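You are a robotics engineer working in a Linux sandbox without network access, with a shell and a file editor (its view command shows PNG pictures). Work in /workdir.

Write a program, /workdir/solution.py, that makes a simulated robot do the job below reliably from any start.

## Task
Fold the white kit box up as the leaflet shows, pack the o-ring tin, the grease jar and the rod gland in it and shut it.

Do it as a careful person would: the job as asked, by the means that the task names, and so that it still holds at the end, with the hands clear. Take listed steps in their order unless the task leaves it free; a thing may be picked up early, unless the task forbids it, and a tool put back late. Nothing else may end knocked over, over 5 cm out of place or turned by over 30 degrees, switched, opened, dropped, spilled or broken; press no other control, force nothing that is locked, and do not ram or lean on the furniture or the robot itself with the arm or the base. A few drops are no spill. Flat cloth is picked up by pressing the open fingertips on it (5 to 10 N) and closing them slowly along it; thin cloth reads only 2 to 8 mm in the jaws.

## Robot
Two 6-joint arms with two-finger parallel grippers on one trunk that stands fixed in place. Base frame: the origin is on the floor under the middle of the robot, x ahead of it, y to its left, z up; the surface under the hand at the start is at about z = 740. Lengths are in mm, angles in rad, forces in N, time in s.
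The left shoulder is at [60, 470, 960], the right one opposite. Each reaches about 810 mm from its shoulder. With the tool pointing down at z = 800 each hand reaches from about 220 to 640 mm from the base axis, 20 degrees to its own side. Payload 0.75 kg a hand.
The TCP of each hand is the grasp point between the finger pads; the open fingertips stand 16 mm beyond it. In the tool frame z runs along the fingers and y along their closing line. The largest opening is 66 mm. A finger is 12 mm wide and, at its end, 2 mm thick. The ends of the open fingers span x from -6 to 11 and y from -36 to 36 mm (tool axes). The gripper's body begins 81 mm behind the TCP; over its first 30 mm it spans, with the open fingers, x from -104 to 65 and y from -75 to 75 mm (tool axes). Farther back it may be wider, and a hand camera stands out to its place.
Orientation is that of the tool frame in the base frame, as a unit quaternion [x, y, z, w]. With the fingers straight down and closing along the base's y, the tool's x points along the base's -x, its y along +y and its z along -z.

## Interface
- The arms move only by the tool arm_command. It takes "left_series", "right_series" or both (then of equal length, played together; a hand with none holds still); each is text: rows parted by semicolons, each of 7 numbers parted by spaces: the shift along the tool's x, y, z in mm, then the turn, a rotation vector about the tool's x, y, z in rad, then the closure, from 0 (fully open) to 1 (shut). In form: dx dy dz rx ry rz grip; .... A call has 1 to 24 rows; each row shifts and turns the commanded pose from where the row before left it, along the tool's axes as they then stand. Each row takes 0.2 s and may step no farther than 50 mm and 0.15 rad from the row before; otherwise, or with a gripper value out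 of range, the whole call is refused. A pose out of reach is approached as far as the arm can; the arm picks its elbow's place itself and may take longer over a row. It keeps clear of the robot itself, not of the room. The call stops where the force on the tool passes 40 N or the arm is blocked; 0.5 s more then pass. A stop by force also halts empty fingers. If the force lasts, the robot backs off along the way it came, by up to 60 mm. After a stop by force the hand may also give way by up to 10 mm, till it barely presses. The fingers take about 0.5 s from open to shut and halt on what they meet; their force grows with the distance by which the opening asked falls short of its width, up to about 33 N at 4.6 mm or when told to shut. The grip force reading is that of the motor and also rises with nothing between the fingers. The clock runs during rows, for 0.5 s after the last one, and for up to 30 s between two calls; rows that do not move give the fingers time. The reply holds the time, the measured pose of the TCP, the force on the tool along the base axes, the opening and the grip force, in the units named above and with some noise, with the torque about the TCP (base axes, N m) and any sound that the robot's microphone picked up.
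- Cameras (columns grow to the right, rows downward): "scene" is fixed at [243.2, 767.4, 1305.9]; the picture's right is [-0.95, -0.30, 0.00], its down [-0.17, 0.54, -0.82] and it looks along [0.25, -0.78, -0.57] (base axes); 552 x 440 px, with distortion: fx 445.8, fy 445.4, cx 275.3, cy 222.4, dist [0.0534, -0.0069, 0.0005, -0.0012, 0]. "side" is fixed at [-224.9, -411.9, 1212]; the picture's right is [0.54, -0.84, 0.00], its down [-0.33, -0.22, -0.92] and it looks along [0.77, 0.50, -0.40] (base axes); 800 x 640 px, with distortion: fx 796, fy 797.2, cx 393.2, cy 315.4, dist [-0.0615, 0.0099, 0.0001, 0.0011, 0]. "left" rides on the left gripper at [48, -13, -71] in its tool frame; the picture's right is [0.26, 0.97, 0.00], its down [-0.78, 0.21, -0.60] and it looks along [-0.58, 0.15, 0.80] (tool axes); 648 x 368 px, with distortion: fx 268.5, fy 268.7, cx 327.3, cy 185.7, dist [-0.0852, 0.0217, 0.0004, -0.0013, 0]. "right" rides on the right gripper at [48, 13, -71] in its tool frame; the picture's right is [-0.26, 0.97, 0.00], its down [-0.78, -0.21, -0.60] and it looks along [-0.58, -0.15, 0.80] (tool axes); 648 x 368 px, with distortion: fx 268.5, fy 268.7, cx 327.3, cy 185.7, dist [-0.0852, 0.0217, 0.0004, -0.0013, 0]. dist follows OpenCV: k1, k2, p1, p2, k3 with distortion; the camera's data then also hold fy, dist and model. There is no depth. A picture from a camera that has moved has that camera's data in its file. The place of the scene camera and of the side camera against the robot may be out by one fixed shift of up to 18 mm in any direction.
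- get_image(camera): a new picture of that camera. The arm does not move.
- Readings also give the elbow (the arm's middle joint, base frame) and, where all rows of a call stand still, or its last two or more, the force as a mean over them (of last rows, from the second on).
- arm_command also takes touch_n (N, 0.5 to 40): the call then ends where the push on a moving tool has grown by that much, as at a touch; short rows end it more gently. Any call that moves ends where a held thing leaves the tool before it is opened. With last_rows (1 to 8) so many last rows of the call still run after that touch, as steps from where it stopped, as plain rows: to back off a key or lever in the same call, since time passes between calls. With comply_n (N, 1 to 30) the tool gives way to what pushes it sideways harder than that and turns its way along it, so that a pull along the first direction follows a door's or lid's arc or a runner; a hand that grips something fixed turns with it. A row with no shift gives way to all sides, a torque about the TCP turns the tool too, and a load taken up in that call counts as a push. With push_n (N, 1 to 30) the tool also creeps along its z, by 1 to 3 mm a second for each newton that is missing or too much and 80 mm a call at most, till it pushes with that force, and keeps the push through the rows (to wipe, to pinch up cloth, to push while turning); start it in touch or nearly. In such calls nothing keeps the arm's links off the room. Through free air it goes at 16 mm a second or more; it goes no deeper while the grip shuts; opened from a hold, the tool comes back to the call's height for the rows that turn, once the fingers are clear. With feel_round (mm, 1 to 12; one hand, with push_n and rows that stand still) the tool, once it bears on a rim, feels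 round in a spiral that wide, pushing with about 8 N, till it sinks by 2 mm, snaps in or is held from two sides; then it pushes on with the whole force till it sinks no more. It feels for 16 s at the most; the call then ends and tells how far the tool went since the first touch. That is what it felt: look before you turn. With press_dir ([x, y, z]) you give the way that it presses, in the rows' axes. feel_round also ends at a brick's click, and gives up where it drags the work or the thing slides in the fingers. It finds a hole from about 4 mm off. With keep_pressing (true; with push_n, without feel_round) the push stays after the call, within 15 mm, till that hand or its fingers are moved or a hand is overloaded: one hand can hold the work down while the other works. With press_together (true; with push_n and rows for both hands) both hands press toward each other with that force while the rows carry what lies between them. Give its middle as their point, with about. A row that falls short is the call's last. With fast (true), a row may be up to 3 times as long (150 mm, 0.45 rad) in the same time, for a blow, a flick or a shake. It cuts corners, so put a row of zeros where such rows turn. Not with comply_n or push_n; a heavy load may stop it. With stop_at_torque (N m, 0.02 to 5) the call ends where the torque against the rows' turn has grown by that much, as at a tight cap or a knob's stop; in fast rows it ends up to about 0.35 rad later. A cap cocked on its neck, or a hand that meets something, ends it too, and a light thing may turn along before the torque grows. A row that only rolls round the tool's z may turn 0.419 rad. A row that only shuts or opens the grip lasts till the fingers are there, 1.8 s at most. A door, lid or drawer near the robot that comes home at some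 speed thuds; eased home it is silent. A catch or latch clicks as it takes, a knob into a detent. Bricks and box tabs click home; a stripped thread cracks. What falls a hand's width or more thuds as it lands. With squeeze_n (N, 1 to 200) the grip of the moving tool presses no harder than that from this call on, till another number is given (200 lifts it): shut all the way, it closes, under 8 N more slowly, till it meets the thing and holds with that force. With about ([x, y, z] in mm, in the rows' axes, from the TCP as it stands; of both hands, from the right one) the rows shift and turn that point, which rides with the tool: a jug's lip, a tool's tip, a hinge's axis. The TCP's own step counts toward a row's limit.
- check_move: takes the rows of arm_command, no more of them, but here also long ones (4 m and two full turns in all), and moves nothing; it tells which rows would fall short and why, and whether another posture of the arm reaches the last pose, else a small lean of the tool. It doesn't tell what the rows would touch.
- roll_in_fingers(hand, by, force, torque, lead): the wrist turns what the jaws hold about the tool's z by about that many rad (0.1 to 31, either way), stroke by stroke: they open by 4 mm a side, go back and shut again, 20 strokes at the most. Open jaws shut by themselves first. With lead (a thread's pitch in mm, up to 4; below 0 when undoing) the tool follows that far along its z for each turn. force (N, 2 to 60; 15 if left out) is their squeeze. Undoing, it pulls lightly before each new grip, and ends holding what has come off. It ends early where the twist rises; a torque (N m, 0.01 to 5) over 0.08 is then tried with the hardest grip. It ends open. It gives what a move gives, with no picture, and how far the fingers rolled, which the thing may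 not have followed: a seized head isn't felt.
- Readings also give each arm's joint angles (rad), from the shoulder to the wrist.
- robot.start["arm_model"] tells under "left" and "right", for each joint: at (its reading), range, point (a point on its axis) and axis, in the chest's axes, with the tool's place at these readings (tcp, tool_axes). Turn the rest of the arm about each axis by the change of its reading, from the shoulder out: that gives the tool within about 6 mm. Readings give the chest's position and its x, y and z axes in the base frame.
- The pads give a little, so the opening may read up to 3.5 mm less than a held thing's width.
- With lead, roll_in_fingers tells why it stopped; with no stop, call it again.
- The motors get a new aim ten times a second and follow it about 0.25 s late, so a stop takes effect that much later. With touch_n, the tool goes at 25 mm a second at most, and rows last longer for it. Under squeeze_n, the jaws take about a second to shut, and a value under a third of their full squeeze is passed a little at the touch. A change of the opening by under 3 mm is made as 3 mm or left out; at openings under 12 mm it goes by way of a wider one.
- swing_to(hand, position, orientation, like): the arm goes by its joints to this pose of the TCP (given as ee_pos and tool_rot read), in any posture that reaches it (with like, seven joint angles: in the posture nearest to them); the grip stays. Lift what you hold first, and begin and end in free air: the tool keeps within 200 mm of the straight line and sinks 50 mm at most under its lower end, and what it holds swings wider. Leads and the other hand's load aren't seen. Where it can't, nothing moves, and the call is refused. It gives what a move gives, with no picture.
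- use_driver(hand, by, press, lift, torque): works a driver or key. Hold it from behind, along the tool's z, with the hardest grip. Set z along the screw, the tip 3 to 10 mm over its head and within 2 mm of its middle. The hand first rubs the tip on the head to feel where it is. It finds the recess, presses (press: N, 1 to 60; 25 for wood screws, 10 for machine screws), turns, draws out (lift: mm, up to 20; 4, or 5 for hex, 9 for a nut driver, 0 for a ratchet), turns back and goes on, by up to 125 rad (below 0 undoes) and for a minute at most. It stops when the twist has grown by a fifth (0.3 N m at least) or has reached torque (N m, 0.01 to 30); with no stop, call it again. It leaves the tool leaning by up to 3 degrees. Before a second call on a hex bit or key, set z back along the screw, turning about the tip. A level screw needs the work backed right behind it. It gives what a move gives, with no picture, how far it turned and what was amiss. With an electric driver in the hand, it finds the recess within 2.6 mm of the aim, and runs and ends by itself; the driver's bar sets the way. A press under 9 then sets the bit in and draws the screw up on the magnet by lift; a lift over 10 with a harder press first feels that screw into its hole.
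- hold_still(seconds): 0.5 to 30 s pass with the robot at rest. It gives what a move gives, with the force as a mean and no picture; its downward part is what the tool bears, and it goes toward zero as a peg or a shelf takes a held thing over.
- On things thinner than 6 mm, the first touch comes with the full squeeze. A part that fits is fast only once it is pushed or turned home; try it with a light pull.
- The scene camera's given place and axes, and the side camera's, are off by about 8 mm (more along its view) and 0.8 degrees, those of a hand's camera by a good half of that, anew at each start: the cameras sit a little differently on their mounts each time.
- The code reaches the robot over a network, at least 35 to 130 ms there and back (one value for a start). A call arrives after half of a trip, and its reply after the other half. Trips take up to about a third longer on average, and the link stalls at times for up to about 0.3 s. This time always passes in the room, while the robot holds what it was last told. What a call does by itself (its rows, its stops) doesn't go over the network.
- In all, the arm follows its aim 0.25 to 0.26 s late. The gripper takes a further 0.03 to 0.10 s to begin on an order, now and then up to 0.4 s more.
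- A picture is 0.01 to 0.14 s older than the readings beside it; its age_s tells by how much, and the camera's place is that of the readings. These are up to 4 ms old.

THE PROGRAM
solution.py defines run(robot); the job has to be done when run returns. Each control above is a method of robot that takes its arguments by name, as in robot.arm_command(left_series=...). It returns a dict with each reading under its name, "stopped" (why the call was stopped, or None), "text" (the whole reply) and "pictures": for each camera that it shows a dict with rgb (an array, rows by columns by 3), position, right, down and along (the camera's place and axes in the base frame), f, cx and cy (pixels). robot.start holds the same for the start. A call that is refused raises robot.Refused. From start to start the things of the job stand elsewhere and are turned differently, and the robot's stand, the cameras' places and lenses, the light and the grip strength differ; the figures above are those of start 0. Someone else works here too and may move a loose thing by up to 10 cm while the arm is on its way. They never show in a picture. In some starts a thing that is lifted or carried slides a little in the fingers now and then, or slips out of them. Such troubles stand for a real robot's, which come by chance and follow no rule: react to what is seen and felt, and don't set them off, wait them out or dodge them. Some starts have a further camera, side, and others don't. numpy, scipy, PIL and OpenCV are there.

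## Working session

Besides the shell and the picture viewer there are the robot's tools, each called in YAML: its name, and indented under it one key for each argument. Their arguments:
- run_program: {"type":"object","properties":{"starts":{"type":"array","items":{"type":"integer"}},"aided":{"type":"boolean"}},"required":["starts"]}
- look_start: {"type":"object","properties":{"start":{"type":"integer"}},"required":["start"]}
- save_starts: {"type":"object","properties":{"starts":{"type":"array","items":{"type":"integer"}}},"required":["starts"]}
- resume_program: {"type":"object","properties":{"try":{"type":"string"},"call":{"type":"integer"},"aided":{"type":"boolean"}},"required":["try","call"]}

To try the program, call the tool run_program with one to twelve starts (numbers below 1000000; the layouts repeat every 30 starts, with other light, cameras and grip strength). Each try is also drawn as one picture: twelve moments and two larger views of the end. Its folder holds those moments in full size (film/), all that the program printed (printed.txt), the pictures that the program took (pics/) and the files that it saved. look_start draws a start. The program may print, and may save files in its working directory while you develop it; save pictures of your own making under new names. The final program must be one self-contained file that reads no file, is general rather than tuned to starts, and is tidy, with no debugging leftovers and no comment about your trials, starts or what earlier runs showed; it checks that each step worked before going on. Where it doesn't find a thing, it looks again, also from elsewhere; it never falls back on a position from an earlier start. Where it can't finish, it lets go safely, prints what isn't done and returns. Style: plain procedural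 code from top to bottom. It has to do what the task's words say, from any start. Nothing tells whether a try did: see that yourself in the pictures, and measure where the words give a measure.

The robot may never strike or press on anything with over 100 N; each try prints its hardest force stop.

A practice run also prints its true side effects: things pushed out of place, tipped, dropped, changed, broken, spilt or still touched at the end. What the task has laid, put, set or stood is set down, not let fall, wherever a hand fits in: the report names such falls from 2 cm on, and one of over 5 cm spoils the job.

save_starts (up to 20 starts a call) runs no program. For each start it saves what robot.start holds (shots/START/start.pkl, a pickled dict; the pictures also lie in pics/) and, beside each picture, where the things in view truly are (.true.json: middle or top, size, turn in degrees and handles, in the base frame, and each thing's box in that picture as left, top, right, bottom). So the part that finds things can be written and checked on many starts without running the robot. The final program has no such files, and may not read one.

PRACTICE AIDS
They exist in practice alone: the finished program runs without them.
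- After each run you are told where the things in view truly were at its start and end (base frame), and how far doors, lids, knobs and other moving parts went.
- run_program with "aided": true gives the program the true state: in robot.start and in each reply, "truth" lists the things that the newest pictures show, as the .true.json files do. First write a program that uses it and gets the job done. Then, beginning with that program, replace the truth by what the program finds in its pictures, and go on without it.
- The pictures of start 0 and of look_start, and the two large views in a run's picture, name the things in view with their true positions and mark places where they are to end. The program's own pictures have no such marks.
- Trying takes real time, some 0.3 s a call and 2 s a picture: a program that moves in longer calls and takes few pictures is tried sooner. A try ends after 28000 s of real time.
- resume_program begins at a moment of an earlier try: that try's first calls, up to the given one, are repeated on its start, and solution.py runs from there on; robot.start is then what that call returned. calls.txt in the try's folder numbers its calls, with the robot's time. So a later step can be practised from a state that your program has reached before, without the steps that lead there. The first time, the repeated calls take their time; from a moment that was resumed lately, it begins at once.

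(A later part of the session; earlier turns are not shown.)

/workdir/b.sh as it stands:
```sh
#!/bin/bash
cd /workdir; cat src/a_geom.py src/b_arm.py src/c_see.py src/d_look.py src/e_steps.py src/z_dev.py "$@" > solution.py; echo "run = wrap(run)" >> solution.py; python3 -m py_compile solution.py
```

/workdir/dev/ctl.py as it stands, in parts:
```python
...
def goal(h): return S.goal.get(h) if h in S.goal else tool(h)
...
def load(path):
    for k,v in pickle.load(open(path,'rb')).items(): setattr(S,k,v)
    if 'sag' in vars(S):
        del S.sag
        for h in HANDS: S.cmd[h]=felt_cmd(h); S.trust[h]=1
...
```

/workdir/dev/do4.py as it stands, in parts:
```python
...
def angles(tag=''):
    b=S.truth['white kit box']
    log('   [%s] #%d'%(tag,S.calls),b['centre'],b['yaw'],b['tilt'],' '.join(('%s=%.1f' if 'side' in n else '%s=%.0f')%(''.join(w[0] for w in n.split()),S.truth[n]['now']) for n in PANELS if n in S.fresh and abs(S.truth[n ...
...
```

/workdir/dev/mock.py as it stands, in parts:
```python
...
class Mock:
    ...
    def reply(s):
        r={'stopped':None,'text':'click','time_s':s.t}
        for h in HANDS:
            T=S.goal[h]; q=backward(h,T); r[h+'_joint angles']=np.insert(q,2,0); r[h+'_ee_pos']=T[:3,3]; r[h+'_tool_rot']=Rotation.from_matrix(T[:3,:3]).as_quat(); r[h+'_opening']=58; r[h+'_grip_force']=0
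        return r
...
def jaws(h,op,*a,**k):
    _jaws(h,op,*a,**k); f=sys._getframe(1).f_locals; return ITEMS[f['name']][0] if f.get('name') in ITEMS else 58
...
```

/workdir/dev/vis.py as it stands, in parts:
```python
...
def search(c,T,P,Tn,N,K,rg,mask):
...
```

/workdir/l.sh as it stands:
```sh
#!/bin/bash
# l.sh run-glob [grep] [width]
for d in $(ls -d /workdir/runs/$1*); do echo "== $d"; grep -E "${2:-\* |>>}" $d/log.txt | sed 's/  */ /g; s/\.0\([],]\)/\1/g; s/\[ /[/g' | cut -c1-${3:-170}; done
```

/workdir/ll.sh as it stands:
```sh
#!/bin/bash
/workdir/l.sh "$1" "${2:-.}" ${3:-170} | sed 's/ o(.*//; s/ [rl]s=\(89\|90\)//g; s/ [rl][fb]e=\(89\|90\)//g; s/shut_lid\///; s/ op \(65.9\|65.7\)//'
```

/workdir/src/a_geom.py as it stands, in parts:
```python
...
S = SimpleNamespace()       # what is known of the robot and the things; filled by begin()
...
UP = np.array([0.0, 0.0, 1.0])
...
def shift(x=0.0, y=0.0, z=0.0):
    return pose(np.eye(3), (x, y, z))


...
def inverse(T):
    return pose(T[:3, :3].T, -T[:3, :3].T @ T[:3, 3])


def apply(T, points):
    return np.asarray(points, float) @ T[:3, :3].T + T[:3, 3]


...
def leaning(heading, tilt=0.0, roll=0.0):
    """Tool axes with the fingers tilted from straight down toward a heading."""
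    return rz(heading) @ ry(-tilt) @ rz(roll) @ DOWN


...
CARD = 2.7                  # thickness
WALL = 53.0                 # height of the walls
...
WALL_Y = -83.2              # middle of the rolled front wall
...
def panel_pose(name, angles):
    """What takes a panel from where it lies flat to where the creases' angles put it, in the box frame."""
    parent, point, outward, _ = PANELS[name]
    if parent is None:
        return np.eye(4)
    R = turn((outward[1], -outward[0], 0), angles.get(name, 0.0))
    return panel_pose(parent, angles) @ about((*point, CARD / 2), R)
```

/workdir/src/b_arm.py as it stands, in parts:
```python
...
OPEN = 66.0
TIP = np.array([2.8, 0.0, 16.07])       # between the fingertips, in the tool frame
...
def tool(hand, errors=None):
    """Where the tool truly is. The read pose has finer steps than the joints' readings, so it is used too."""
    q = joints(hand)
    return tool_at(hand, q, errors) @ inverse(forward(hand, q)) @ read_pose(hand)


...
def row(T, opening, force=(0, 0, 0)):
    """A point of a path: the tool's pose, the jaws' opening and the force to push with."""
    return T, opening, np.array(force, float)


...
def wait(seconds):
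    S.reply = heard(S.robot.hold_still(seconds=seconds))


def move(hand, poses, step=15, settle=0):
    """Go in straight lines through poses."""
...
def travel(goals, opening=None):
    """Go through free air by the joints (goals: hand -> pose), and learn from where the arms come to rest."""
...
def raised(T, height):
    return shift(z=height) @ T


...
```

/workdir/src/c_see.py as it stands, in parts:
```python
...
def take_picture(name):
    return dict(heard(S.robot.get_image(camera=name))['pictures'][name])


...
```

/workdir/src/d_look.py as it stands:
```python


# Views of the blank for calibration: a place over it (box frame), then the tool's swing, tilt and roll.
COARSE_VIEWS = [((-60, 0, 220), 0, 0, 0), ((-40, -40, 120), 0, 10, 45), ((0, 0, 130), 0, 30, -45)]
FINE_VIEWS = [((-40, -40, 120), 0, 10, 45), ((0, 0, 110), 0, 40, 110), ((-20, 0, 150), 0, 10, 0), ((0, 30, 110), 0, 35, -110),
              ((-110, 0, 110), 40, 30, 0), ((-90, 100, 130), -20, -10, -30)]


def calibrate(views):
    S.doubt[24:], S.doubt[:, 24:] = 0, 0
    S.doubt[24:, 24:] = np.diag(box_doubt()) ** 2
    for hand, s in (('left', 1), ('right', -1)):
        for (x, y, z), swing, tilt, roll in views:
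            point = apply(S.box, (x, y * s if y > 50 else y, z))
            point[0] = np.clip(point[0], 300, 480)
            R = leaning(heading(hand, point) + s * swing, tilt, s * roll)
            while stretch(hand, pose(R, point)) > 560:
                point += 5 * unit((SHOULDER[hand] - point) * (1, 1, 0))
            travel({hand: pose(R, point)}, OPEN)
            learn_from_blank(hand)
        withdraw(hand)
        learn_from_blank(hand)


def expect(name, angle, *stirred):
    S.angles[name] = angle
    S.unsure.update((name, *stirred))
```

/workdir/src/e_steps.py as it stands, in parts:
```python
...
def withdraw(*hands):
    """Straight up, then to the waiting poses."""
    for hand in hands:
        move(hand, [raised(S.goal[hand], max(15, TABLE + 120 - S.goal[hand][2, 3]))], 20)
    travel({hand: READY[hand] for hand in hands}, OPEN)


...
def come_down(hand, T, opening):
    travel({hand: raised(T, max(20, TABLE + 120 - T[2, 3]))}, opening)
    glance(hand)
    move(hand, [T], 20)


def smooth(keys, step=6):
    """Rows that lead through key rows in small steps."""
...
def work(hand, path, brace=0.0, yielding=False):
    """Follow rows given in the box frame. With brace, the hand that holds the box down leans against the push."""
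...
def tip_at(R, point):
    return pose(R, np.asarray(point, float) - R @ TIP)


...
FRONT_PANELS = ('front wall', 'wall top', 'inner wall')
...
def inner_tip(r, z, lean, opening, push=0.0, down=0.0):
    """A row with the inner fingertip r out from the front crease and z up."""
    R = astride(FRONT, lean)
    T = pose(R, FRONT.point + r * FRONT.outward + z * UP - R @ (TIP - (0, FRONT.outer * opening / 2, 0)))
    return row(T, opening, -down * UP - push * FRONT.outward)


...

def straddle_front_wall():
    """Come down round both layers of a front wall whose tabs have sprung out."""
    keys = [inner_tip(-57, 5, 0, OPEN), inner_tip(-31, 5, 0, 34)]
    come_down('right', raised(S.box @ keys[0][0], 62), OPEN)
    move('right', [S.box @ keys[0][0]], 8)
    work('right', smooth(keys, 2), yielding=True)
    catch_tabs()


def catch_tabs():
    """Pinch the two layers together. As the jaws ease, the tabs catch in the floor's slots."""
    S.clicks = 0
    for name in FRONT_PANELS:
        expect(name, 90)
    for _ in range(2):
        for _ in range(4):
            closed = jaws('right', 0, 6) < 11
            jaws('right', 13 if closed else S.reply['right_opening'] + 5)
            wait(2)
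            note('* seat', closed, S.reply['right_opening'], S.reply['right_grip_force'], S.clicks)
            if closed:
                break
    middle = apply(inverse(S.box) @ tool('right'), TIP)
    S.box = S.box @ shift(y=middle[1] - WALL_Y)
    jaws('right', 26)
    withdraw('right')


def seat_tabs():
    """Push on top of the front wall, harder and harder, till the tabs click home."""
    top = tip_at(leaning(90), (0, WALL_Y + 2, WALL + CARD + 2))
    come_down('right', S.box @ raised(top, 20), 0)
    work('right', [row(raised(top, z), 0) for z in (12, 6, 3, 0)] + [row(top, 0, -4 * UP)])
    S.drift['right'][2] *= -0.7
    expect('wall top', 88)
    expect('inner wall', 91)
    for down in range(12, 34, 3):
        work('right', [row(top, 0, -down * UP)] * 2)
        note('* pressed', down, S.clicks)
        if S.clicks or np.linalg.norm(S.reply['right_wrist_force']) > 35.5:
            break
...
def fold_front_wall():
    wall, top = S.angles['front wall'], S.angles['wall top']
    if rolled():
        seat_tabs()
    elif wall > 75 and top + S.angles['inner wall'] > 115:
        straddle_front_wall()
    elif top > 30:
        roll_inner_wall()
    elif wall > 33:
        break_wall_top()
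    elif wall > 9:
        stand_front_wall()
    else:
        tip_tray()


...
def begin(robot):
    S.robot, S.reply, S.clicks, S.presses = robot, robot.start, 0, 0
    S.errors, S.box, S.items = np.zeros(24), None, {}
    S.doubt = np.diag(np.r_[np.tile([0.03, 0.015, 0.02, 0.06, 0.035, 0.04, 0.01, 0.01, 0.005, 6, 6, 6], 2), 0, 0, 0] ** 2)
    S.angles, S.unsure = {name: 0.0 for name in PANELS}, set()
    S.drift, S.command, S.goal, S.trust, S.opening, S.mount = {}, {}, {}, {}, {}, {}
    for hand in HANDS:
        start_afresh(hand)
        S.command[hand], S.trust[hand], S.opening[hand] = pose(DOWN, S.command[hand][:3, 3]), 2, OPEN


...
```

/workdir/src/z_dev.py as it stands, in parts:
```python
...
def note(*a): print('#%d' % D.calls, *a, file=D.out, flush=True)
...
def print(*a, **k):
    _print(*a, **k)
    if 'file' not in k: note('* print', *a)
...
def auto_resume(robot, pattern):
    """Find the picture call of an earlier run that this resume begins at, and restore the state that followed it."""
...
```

resume_program:
  try: "062_start26"
  call: 462
  aided: true

```text
start 26: the program ran to its end; ended at 858 s after 29 calls; force stops 1, the hardest at 40 N; side effects: none; picture: runs/067_start26/film.png
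truly, at the start (base frame, mm): white kit box middle [388.0, 42.0, 741.0], turned -6.0 degrees; o-ring tin middle [306.0, -241.0, 751.0], turned -98.0 degrees; white kit box inside top [388.0, 44.0, 743.0], turned -6.0 degrees; grease jar middle [536.0, -163.0, 752.0], turned 99.0 degrees; rod gland middle [406.0, -210.0, 751.0], turned -26.0 degrees; white kit box left side middle [265.0, 54.0, 741.0], turned to 0.0 degrees (shut 90.0, open 0.0); white kit box back wall middle [399.0, 155.0, 741.0], turned to -0.0 degrees (shut 90.0, open 0.0); white kit box front wall middle [377.0, -70.0, 741.0], turned to -0.0 degrees (shut 90.0, open 0.0); white kit box left back ear middle [276.0, 166.0, 741.0], turned to 0.0 degrees (shut 90.0, open 0.0); white kit box left front ear middle [255.0, -58.0, 741.0], turned to -0.0 degrees (shut 90.0, open 0.0); white kit box wall top middle [374.0, -100.0, 741.0], turned to -0.0 degrees (shut 90.0, open 0.0); white kit box right side middle [511.0, 30.0, 741.0], turned to 0.0 degrees (shut 90.0, open 0.0); white kit box inner wall middle [371.0, -129.0, 741.0], turned to -0.0 degrees (shut 90.0, open 0.0); white kit box right back ear middle [521.0, 142.0, 741.0], turned to 0.0 degrees (shut 90.0, open 0.0); white kit box right front ear middle [499.0, -82.0, 741.0], turned to -0.0 degrees (shut 90.0, open 0.0); white kit box lid middle [410.0, 263.0, 741.0], turned to 0.0 degrees (shut 90.0, open 0.0)
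truly, at the end (base frame, mm): white kit box middle [359.0, 35.0, 742.0], turned 0.0 degrees; o-ring tin middle [337.0, -278.0, 751.0], turned -65.0 degrees; white kit box inside top [359.0, 37.0, 743.0], turned 0.0 degrees; grease jar middle [546.0, -263.0, 752.0], turned 89.0 degrees; rod gland middle [441.0, -264.0, 751.0], turned -35.0 degrees; white kit box wall top middle [360.0, -48.0, 796.0], turned to 70.1 degrees (shut 90.0, open 0.0); white kit box left front ear middle [293.0, -49.0, 768.0], turned to 89.6 degrees (shut 90.0, open 0.0); white kit box front wall middle [360.0, -51.0, 768.0], turned to 89.7 degrees (shut 90.0, open 0.0); white kit box inner wall middle [360.0, -44.0, 771.0], turned to 107.6 degrees (shut 90.0, open 0.0); white kit box lid flap middle [357.0, 360.0, 742.0], turned to 0.1 degrees (shut 90.0, open 0.0); white kit box lid middle [358.0, 257.0, 741.0], turned to 0.0 degrees (shut 90.0, open 0.0); white kit box right front ear middle [427.0, -48.0, 768.0], turned to 89.6 degrees (shut 90.0, open 0.0); white kit box left lid wing middle [245.0, 259.0, 742.0], turned to 0.2 degrees (shut 90.0, open 0.0); white kit box left side middle [263.0, 35.0, 768.0], turned to 90.2 degrees (shut 90.0, open 0.0); white kit box right lid wing middle [470.0, 261.0, 742.0], turned to 0.2 degrees (shut 90.0, open 0.0); white kit box left back ear middle [292.0, 118.0, 768.0], turned to 89.4 degrees (shut 90.0, open 0.0)
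truly, parts that move: white kit box left side turns from 90 (shut) to 0 (open) degrees: 0 at the start, 0 to 159.2 on the way, 90.2 at the end; white kit box back wall turns from 90 (shut) to 0 (open) degrees: -0 at the start, -3.4 to 2 on the way, -0.1 at the end; white kit box front wall turns from 90 (shut) to 0 (open) degrees: -0 at the start, -7.6 to 90.5 on the way, 89.7 at the end; white kit box left back ear turns from 90 (shut) to 0 (open) degrees: 0 at the start, -72.2 to 156.3 on the way, 89.4 at the end; white kit box left front ear turns from 90 (shut) to 0 (open) degrees: -0 at the start, -72.2 to 156.7 on the way, 89.6 at the end; white kit box wall top turns from 90 (shut) to 0 (open) degrees: -0 at the start, -0.3 to 98.5 on the way, 70.1 at the end; white kit box right side turns from 90 (shut) to 0 (open) degrees: 0 at the start, 0 to 159.1 on the way, 90.9 at the end; white kit box inner wall turns from 90 (shut) to 0 (open) degrees: -0 at the start, -0 to 109.3 on the way, 107.6 at the end
```

```bash
cd /workdir && ./ll.sh 067 | grep -v -E "travel|withdraw" | head -34
```

```text
== /workdir/runs/067_start26
#0 * from 062_start26 462 0.4245661539874541
#465 seat_tabs/come_down/move r t=827 at [-0.5 -79.2 94.3] err [-0.5 -0.8 0.5] F [4.5, 5.1, 5.1] op 0.0 d 532
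#466 fold_front_wall/seat_tabs r t=829 at [0. -78.3 74.1] err [0. 0.1 0.3] F [7, 10.9, 14.8] op 0.0 d 529
#467 fold_front_wall/seat_tabs r t=830 at [0. -78.3 74.1] err [0. 0.1 0.3] F [5.4, 6.9, 21.5] op 0.0 d 529
#467 * pressed 12 0
#468 fold_front_wall/seat_tabs r t=831 at [0. -78.3 74.1] err [0. 0.1 0.3] F [-5.3, -6.9, 21.5] op 0.0 d 529
#468 * pressed 15 0
#469 fold_front_wall/seat_tabs r t=832 at [0.1 -78.3 74. ] err [0.1 0.1 0.2] F [-0.1, -0.7, 25.5] op 0.0 d 529
#469 * pressed 18 0
#470 fold_front_wall/seat_tabs r t=833 at [0. -78.4 74. ] err [0. -0. 0.2] F [1, 2.1, 28.2] op 0.0 d 529
#470 * pressed 21 0
#471 fold_front_wall/seat_tabs r t=834 at [0.1 -78.4 74. ] err [0.1 -0. 0.2] F [6.2, 7.2, 34.4] op 0.0 d 529
#471 * pressed 24 0
#476 * truth look [360, 38, 742] 1.0 0 fw=90 wt=70 iw=108 rs=91
#479 seat_tabs/come_down/move r t=844 at [-0.4 -77.6 93.8] err [-0.4 0.8 0. ] F [2.8, 6, 4.7] op 0.0 d 529
#480 fold_front_wall/seat_tabs r t=846 at [-0.4 -78.3 74. ] err [-0.4 0.1 0.2] F [-0.4, 0.3, 11] op 0.0 d 527
#481 fold_front_wall/seat_tabs r t=847 at [-0.3 -78.2 73.9] err [-0.3 0.2 0.1] F [-2.2, -1.8, 19.3] op 0.0 d 527
#481 * pressed 12 0
#482 fold_front_wall/seat_tabs r t=848 at [-0.3 -78.2 73.8] err [-0.3 0.2 0. ] F [-0.6, -1, 23] op 0.0 d 527
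#482 * pressed 15 0
#483 fold_front_wall/seat_tabs r t=849 at [-0.3 -78.2 73.8] err [-0.3 0.2 0. ] F [-0.1, 0.6, 26.8] op 0.0 d 527
#483 * pressed 18 0
#484 fold_front_wall/seat_tabs r t=850 at [-0.3 -78.2 73.8] err [-0.3 0.2 0. ] F [-5.5, -6.2, 28.2] op 0.0 d 527
#484 * pressed 21 0
#485 fold_front_wall/seat_tabs r t=851 at [-0.2 -78.3 73.7] err [-0.2 0.1 -0.1] F [1.8, 0.5, 34.3] op 0.0 d 527
#485 * pressed 24 0
#486 fold_front_wall/seat_tabs r t=852 at [-0.2 -78.3 73.7] err [-0.2 0.1 -0.1] F [0, 0.2, 36.2] op 0.0 d 527
#486 * pressed 27 0
#491 * truth look [359, 35, 742] 0.0 0 fw=90 wt=70 iw=108 rs=91
#491 * end sim 857 real 22 Sun Dec 27 11:02:06 2026
```

```bash
cd /workdir && python3 - <<'EOF'
import pickle,re,glob
for d in sorted(glob.glob('runs/06[02]_*')):
    D=pickle.load(open(d+'/data.pkl','rb')); L=open(d+'/log.txt').read().split('\n')
    t0=[float(re.search(r't=(\d+)',l).group(1)) for l in L if 'roll_inner_wall r' in l or ('straddle_front_wall/move' in l)]
    t1=[float(re.search(r't=(\d+)',l).group(1)) for l in L if 'seat_tabs/move' in l]
    print(d,[re.sub(r'.*(wt=\d+ iw=\d+).*',r'\1',l) for l in L if 'truth look' in l and 'iw=' in l][:3],[l.split()[0] for l in L if 'click' in l])
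    for b in t1:
        a=max(t for t in t0 if t<b)
        print('    ',[(r['right_opening'],round(r['right_grip_force'])) for r in D if a<r['time_s']<b-1])
EOF
grep -n "seat\b\|click" runs/05[0-9]*/log.txt | cut -c1-120 | head -40
```

```text
runs/060_start0 ['wt=70 iw=108', 'wt=90 iw=90', 'wt=89 iw=90'] ['#504']
     [(34.9, 0), (34.9, 0), (34.0, 1), (8.4, 23), (13.0, 0), (8.2, 33), (13.2, 0), (26.0, 0)]
     [(65.7, 0), (8.2, 33), (13.2, 0), (8.2, 33), (13.0, 0), (26.0, 0)]
runs/060_start21 ['wt=91 iw=88', 'wt=91 iw=88', 'wt=89 iw=90'] ['#449']
     [(33.6, 2), (33.6, 2), (33.6, 1), (8.2, 26), (13.2, 0), (8.2, 33), (13.3, 0), (26.2, 0)]
runs/060_start3 ['wt=89 iw=90', 'wt=89 iw=90', 'wt=86 iw=93'] ['#490']
     [(32.6, 2), (32.6, 2), (8.3, 26), (13.1, 0), (8.3, 33), (13.1, 0), (25.9, 0)]
runs/060_start9 ['wt=91 iw=89', 'wt=90 iw=89', 'wt=87 iw=92'] ['#416']
     [(34.6, 0), (34.4, 0), (8.2, 33), (13.1, 0), (8.2, 33), (13.1, 0), (26.0, 0)]
runs/062_start1 ['wt=90 iw=90', 'wt=90 iw=90', 'wt=88 iw=92'] ['#465']
     [(32.7, 2), (32.3, 2), (32.7, 2), (8.4, 22), (12.9, 0), (8.4, 33), (13.3, 0), (26.2, 0)]
runs/062_start12 ['wt=91 iw=88', 'wt=91 iw=88', 'wt=89 iw=91'] ['#474']
     [(34.3, 0), (34.3, 0), (34.3, 0), (8.2, 32), (13.3, 0), (8.2, 32), (13.3, 0), (26.1, 0)]
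runs/062_start26 ['wt=70 iw=109', 'wt=92 iw=88', 'wt=91 iw=88'] ['#476']
     [(33.0, 4), (32.8, 3), (32.8, 2), (20.0, 24), (25.5, 0), (8.3, 27), (13.3, 0), (8.3, 27), (13.3, 0), (26.3, 0)]
     [(65.8, 0), (8.3, 27), (13.3, 0), (8.3, 27), (13.3, 0), (26.3, 0)]
runs/062_start7 ['wt=70 iw=108', 'wt=70 iw=108', 'wt=70 iw=108'] ['#494']
     [(35.2, 1), (35.2, 0), (8.0, 33), (13.1, 0), (8.0, 33), (13.1, 0), (26.2, 0)]
     [(8.0, 33), (13.4, 1), (8.0, 33), (13.1, 0), (25.6, 0)]
     [(65.9, 0), (8.0, 33), (13.1, 0), (8.0, 32), (13.1, 0), (25.6, 0)]
     [(65.0, 0), (8.0, 33), (13.1, 0), (8.0, 33), (13.4, 0), (26.2, 0)]
     [(8.3, 33), (13.1, 0), (8.3, 34), (13.4, 0), (25.3, 0)]
runs/055_start9/log.txt:281:#351 seat 26 27.0 5.6
runs/055_start9/log.txt:283:#353 seat 21 22.4 9.0
runs/055_start9/log.txt:286:#355 seat 17 17.5 0.3
runs/055_start9/log.txt:288:#357 seat 13 14.8 9.6
runs/055_start9/log.txt:318:#379 seat 26 40.1 27.0
runs/055_start9/log.txt:320:#381 seat 21 40.3 26.7
runs/055_start9/log.txt:322:#383 seat 17 40.3 26.6
runs/055_start9/log.txt:324:#385 seat 13 40.3 27.0
runs/055_start9/log.txt:326:#387 seat 9 40.3 26.7
runs/055_start9/log.txt:327:#388 seat shut 42.4 8.9
runs/055_start9/log.txt:329:#390 seat down 38.2 32.1 0
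runs/055_start9/log.txt:332:#394 seat 26 37.4 32.5
runs/055_start9/log.txt:334:#396 seat 21 37.4 32.7
runs/055_start9/log.txt:336:#398 seat 17 37.4 32.8
runs/055_start9/log.txt:338:#400 seat 13 37.4 32.8
runs/055_start9/log.txt:340:#402 seat 9 37.4 32.1
runs/055_start9/log.txt:341:#403 seat shut 39.3 8.9
runs/055_start9/log.txt:343:#405 seat down 37.4 28.9 0
runs/055_start9/log.txt:346:#409 seat 26 37.0 32.1
runs/055_start9/log.txt:348:#411 seat 21 37.0 31.4
runs/055_start9/log.txt:350:#413 seat 17 36.9 31.7
runs/055_start9/log.txt:352:#415 seat 13 37.0 31.3
runs/055_start9/log.txt:354:#417 seat 9 37.0 31.8
runs/055_start9/log.txt:355:#418 seat shut 39.0 9.0
runs/055_start9/log.txt:357:#420 seat down 37.2 29.8 0
runs/058_start9/log.txt:2:#379 * low [90.3, 97.4, 53.9] yend -53.9 [360.0, 33.0, 741.0] 0 op 35.0 0.1 tip [ -0.1 -70.5  
runs/058_start9/log.txt:3:#381 * sq 7 [89.5, 97.1, 55.3] yend -54.9 [361.0, 33.0, 741.0] 0 op 32.7 6.1 tip [ -0.6 -70.6 
runs/058_start9/log.txt:4:#383 * sq 9 [89.3, 97.1, 55.6] yend -55.1 [361.0, 33.0, 741.0] 0 op 32.7 5.5 tip [ -0.4 -70.6 
runs/058_start9/log.txt:5:#385 * sq 11 [88.7, 96.7, 57.6] yend -56.5 [361.0, 33.0, 741.0] 0 op 31.2 8.9 tip [  0.2 -70.9
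runs/058_start9/log.txt:6:#387 * sq 13 [88.8, 96.7, 60.6] yend -59.0 [361.0, 34.0, 741.0] 0 op 28.7 10.3 tip [  0.7 -72.
runs/058_start9/log.txt:7:#389 * sq 16 [88.8, 96.7, 61.6] yend -59.9 [362.0, 34.0, 741.0] 0 op 27.7 13.8 tip [ -0.1 -72.
runs/058_start9/log.txt:8:#391 * sq 20 [88.9, 95.4, 65.0] yend -61.7 [362.0, 35.0, 741.0] 0 op 25.8 18.8 tip [  0.1 -73.
runs/058_start9/log.txt:9:#393 * wait [88.9, 94.2, 66.7] yend -62.1 [362.0, 35.0, 741.0] 0 op 25.5 17.6 tip [  0.2 -73.7
runs/058_start9/log.txt:10:#395 * sq 8 [88.9, 93.8, 67.2] yend -62.2 [362.0, 35.0, 741.0] 0 op 25.6 7.1 tip [  0.3 -73.6
runs/058_start9/log.txt:11:#397 * sq 5 [88.9, 93.7, 67.3] yend -62.2 [362.0, 35.0, 741.0] 0 op 25.6 7.0 tip [  0.3 -73.6
runs/058_start9/log.txt:12:#399 * sq 4 [88.9, 93.7, 67.4] yend -62.3 [362.0, 36.0, 741.0] 0 op 25.8 3.8 tip [  0.4 -74.4
runs/058_start9/log.txt:13:#401 * sq 3 [88.9, 93.7, 67.4] yend -62.3 [362.0, 36.0, 741.0] 0 op 25.8 3.7 tip [  0.4 -74.4
runs/058_start9/log.txt:14:#403 * sq 2 [88.9, 93.6, 67.4] yend -62.2 [362.0, 36.0, 741.0] 0 op 25.8 3.2 tip [  0.4 -74.4
runs/058_start9/log.txt:15:#405 * sq 1 [88.9, 93.6, 67.4] yend -62.2 [362.0, 36.0, 741.0] 0 op 25.8 3.5 tip [  0.5 -74.4
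runs/058_start9/log.txt:16:#407 * sq 8 [88.9, 93.6, 67.4] yend -62.2 [362.0, 36.0, 741.0] 0 op 25.6 6.7 tip [  0.5 -74.3
```

```bash
cd /workdir && cat > src/x.py <<'EOF'

def st(tag):
    D.fresh = set(); take_picture('left')
    a = [D.truth[n]['now'] for n in FRONT_PANELS]; y = apply(panel_pose('inner wall', dict(zip(FRONT_PANELS, a))), (50, -201.4, 1.35))
    note('* st', tag, a, 'tip', y[1:], [n in D.fresh for n in FRONT_PANELS], 'op', S.reply['right_opening'], S.reply['right_grip_force'], S.clicks)
def run(robot):
    auto_resume(robot, '06[02]_start*'); S.presses = 0; S.clicks = 0
    st('begin')
    T = S.box @ inner_tip(-20, 5, 0, 34)[0]
    come_down('right', raised(T, 62), 34); move('right', [T], 8); st('down')
    jaws('right', 0, 6); st('hard')
    for sq in (22, 16, 12, 8, 5, 3):
        jaws('right', 0, 4, squeeze_n=sq); st(sq)
    jaws('right', 13, squeeze_n=200); st('13')
    jaws('right', 26); withdraw('right'); st('end')
EOF
./b.sh src/y_truth.py src/x.py
```

```text
(no output)
```

resume_program:
  try: "062_start26"
  call: 462
  aided: true

```text
start 26: the program ran to its end; ended at 851 s after 26 calls; force stops 0; side effects: none; picture: runs/068_start26/film.png
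truly, at the start (base frame, mm): white kit box middle [388.0, 42.0, 741.0], turned -6.0 degrees; o-ring tin middle [306.0, -241.0, 751.0], turned -98.0 degrees; white kit box inside top [388.0, 44.0, 743.0], turned -6.0 degrees; grease jar middle [536.0, -163.0, 752.0], turned 99.0 degrees; rod gland middle [406.0, -210.0, 751.0], turned -26.0 degrees; white kit box left side middle [265.0, 54.0, 741.0], turned to 0.0 degrees (shut 90.0, open 0.0); white kit box back wall middle [399.0, 155.0, 741.0], turned to -0.0 degrees (shut 90.0, open 0.0); white kit box front wall middle [377.0, -70.0, 741.0], turned to -0.0 degrees (shut 90.0, open 0.0); white kit box left back ear middle [276.0, 166.0, 741.0], turned to 0.0 degrees (shut 90.0, open 0.0); white kit box left front ear middle [255.0, -58.0, 741.0], turned to -0.0 degrees (shut 90.0, open 0.0); white kit box wall top middle [374.0, -100.0, 741.0], turned to -0.0 degrees (shut 90.0, open 0.0); white kit box right side middle [511.0, 30.0, 741.0], turned to 0.0 degrees (shut 90.0, open 0.0); white kit box inner wall middle [371.0, -129.0, 741.0], turned to -0.0 degrees (shut 90.0, open 0.0); white kit box right back ear middle [521.0, 142.0, 741.0], turned to 0.0 degrees (shut 90.0, open 0.0); white kit box right front ear middle [499.0, -82.0, 741.0], turned to -0.0 degrees (shut 90.0, open 0.0); white kit box lid middle [410.0, 263.0, 741.0], turned to 0.0 degrees (shut 90.0, open 0.0)
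truly, at the end (base frame, mm): white kit box middle [361.0, 39.0, 742.0], turned 1.0 degrees; o-ring tin middle [337.0, -278.0, 751.0], turned -65.0 degrees; white kit box inside top [361.0, 40.0, 743.0], turned 1.0 degrees; grease jar middle [546.0, -263.0, 752.0], turned 89.0 degrees; rod gland middle [441.0, -264.0, 751.0], turned -35.0 degrees; white kit box wall top middle [362.0, -45.0, 795.0], turned to 76.8 degrees (shut 90.0, open 0.0); white kit box front wall middle [362.0, -48.0, 768.0], turned to 89.6 degrees (shut 90.0, open 0.0); white kit box inner wall middle [362.0, -41.0, 770.0], turned to 102.3 degrees (shut 90.0, open 0.0); white kit box lid flap middle [356.0, 363.0, 742.0], turned to 0.1 degrees (shut 90.0, open 0.0); white kit box lid middle [357.0, 260.0, 741.0], turned to 0.1 degrees (shut 90.0, open 0.0); white kit box left lid wing middle [245.0, 262.0, 742.0], turned to 0.2 degrees (shut 90.0, open 0.0); white kit box left side middle [264.0, 37.0, 768.0], turned to 90.2 degrees (shut 90.0, open 0.0); white kit box right lid wing middle [470.0, 265.0, 742.0], turned to 0.2 degrees (shut 90.0, open 0.0); white kit box left back ear middle [292.0, 121.0, 768.0], turned to 89.3 degrees (shut 90.0, open 0.0); white kit box back wall middle [359.0, 152.0, 742.0], turned to -0.1 degrees (shut 90.0, open 0.0); white kit box right back ear middle [426.0, 123.0, 768.0], turned to 89.6 degrees (shut 90.0, open 0.0)
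truly, parts that move: white kit box left side turns from 90 (shut) to 0 (open) degrees: 0 at the start, 0 to 90.2 on the way, 90.2 at the end; white kit box back wall turns from 90 (shut) to 0 (open) degrees: -0 at the start, -0.3 to -0 on the way, -0.1 at the end; white kit box front wall turns from 90 (shut) to 0 (open) degrees: -0 at the start, -0 to 90 on the way, 89.6 at the end; white kit box left back ear turns from 90 (shut) to 0 (open) degrees: 0 at the start, 0 to 89.4 on the way, 89.3 at the end; white kit box left front ear turns from 90 (shut) to 0 (open) degrees: -0 at the start, -0 to 89.6 on the way, 89.6 at the end; white kit box wall top turns from 90 (shut) to 0 (open) degrees: -0 at the start, -0 to 76.8 on the way, 76.8 at the end; white kit box right side turns from 90 (shut) to 0 (open) degrees: 0 at the start, 0 to 90.9 on the way, 90.9 at the end; white kit box inner wall turns from 90 (shut) to 0 (open) degrees: -0 at the start, -0 to 109.7 on the way, 102.3 at the end
```

```bash
cd /workdir && ./ll.sh 068 | grep -v -E "travel|withdraw" | head -34
```

```text
== /workdir/runs/068_start26
#0 * from 062_start26 462 0.4245661539874541
#463 * st begin [89.8, 69.7, 108.7] tip [-78.6 1.7] [True, True, True] op 65.8 0.1 0
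#466 run/come_down/move r t=827 at [-1.2 -85. 83.4] err [-0.6 -1.4 0.1] F [3.9, 5, 5] op 33.8 d 502
#467 run/run/move r t=830 at [-1.1 -83.6 22.3] err [-0.5 0. 1. ] F [1.7, 4.1, 5] op 33.8 d 498
#468 * st down [89.8, 69.7, 108.7] tip [-78.6 1.7] [True, True, True] op 33.8 0.0 0
#470 * st hard [90, 70.5, 109.7] tip [-80.3 1.6] [True, True, True] op 8.3 27.0 0
#472 * st 22 [90, 70.5, 109.6] tip [-80.2 1.6] [True, True, True] op 8.3 27.0 0
#474 * st 16 [89.9, 71, 109.1] tip [-80.2 1.5] [True, True, True] op 8.6 16.4 0
#476 * st 12 [89.9, 71.6, 108.5] tip [-80.1 1.4] [True, True, True] op 8.6 10.9 0
#478 * st 8 [89.9, 72.5, 107.6] tip [-80.1 1.3] [True, True, True] op 8.8 8.3 0
#480 * st 5 [89.8, 74.1, 106.1] tip [-80.2 1.2] [True, True, True] op 9.1 6.2 0
#482 * st 3 [89.8, 76.2, 104.1] tip [-80.2 0.9] [True, True, True] op 9.1 2.7 0
#484 * st 13 [89.6, 76.8, 102.3] tip [-79. 0.9] [True, True, True] op 13.3 0.0 0
#488 * st end [89.6, 76.8, 102.3] tip [-79. 0.9] [True, True, True] op 66.0 0.2 0
#488 * end sim 851 real 19 Sun Dec 27 11:04:25 2026
```

```bash
cd /workdir && python3 - <<'EOF'
s=open('src/e_steps.py').read()
a=s.index('def straddle_front_wall'); b=s.index('    elif top > 30:')
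s=s[:a]+'''def straddle_front_wall():
    """Come down round both layers of a front wall whose tabs are not home."""
    keys = [inner_tip(-57, 5, 0, OPEN), inner_tip(-24, 5, 0, 34)]
    come_down('right', raised(S.box @ keys[0][0], 62), OPEN)
    move('right', [S.box @ keys[0][0]], 8)
    work('right', smooth(keys, 2), yielding=True)
    catch_tabs()


def catch_tabs():
    """Pinch the two layers together. As the jaws ease, the tabs sink into the floor's slots."""
    for name in FRONT_PANELS:
        expect(name, 90)
    for _ in range(5):
        if jaws('right', 0, 6) < 11:
            break
        jaws('right', S.reply['right_opening'] + 5)
        wait(2)
    wait(2)
    for squeeze in (14, 8, 5, 3):
        closed = jaws('right', 0, 6, squeeze_n=squeeze) < 11
        note('* seat', closed, S.reply['right_opening'], S.reply['right_grip_force'], S.clicks)
    S.box = S.box @ shift(y=apply(inverse(S.box) @ tool('right'), TIP)[1] - WALL_Y)
    jaws('right', 26, squeeze_n=200)
    move('right', [raised(S.goal['right'], 85)])
    if closed and not S.clicks:
        seat_tabs()
    withdraw('right')


def seat_tabs():
    """Push on top of the front wall, harder and harder, till the tabs click home."""
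    top = tip_at(leaning(90), (0, WALL_Y + 2, WALL + CARD + 1))
    travel({'right': S.box @ raised(top, 30)}, 0)
    work('right', [row(raised(top, z), 0) for z in (20, 12, 6, 3, 0)] + [row(top, 0, -4 * UP)])
    S.drift['right'][2] *= -0.7
    for down in (9, 13, 16, 19, 22):
        work('right', [row(top, 0, -down * UP)] * 2)
        note('* pressed', down, S.clicks)
        if S.clicks or np.linalg.norm(S.reply['right_wrist_force']) > 31:
            break


def latched():
    return S.clicks > 0 and S.angles['front wall'] > 80 and S.angles['wall top'] + S.angles['inner wall'] > 165


def fold_front_wall():
    wall, top = S.angles['front wall'], S.angles['wall top']
    if wall > 75 and top + S.angles['inner wall'] > 115:
        straddle_front_wall()
'''+s[b:]
s=s.replace("S.robot, S.reply, S.clicks, S.presses = robot, robot.start, 0, 0","S.robot, S.reply, S.clicks = robot, robot.start, 0")
open('src/e_steps.py','w').write(s)
EOF
./b.sh src/y_truth.py
```

```text
(no output)
```

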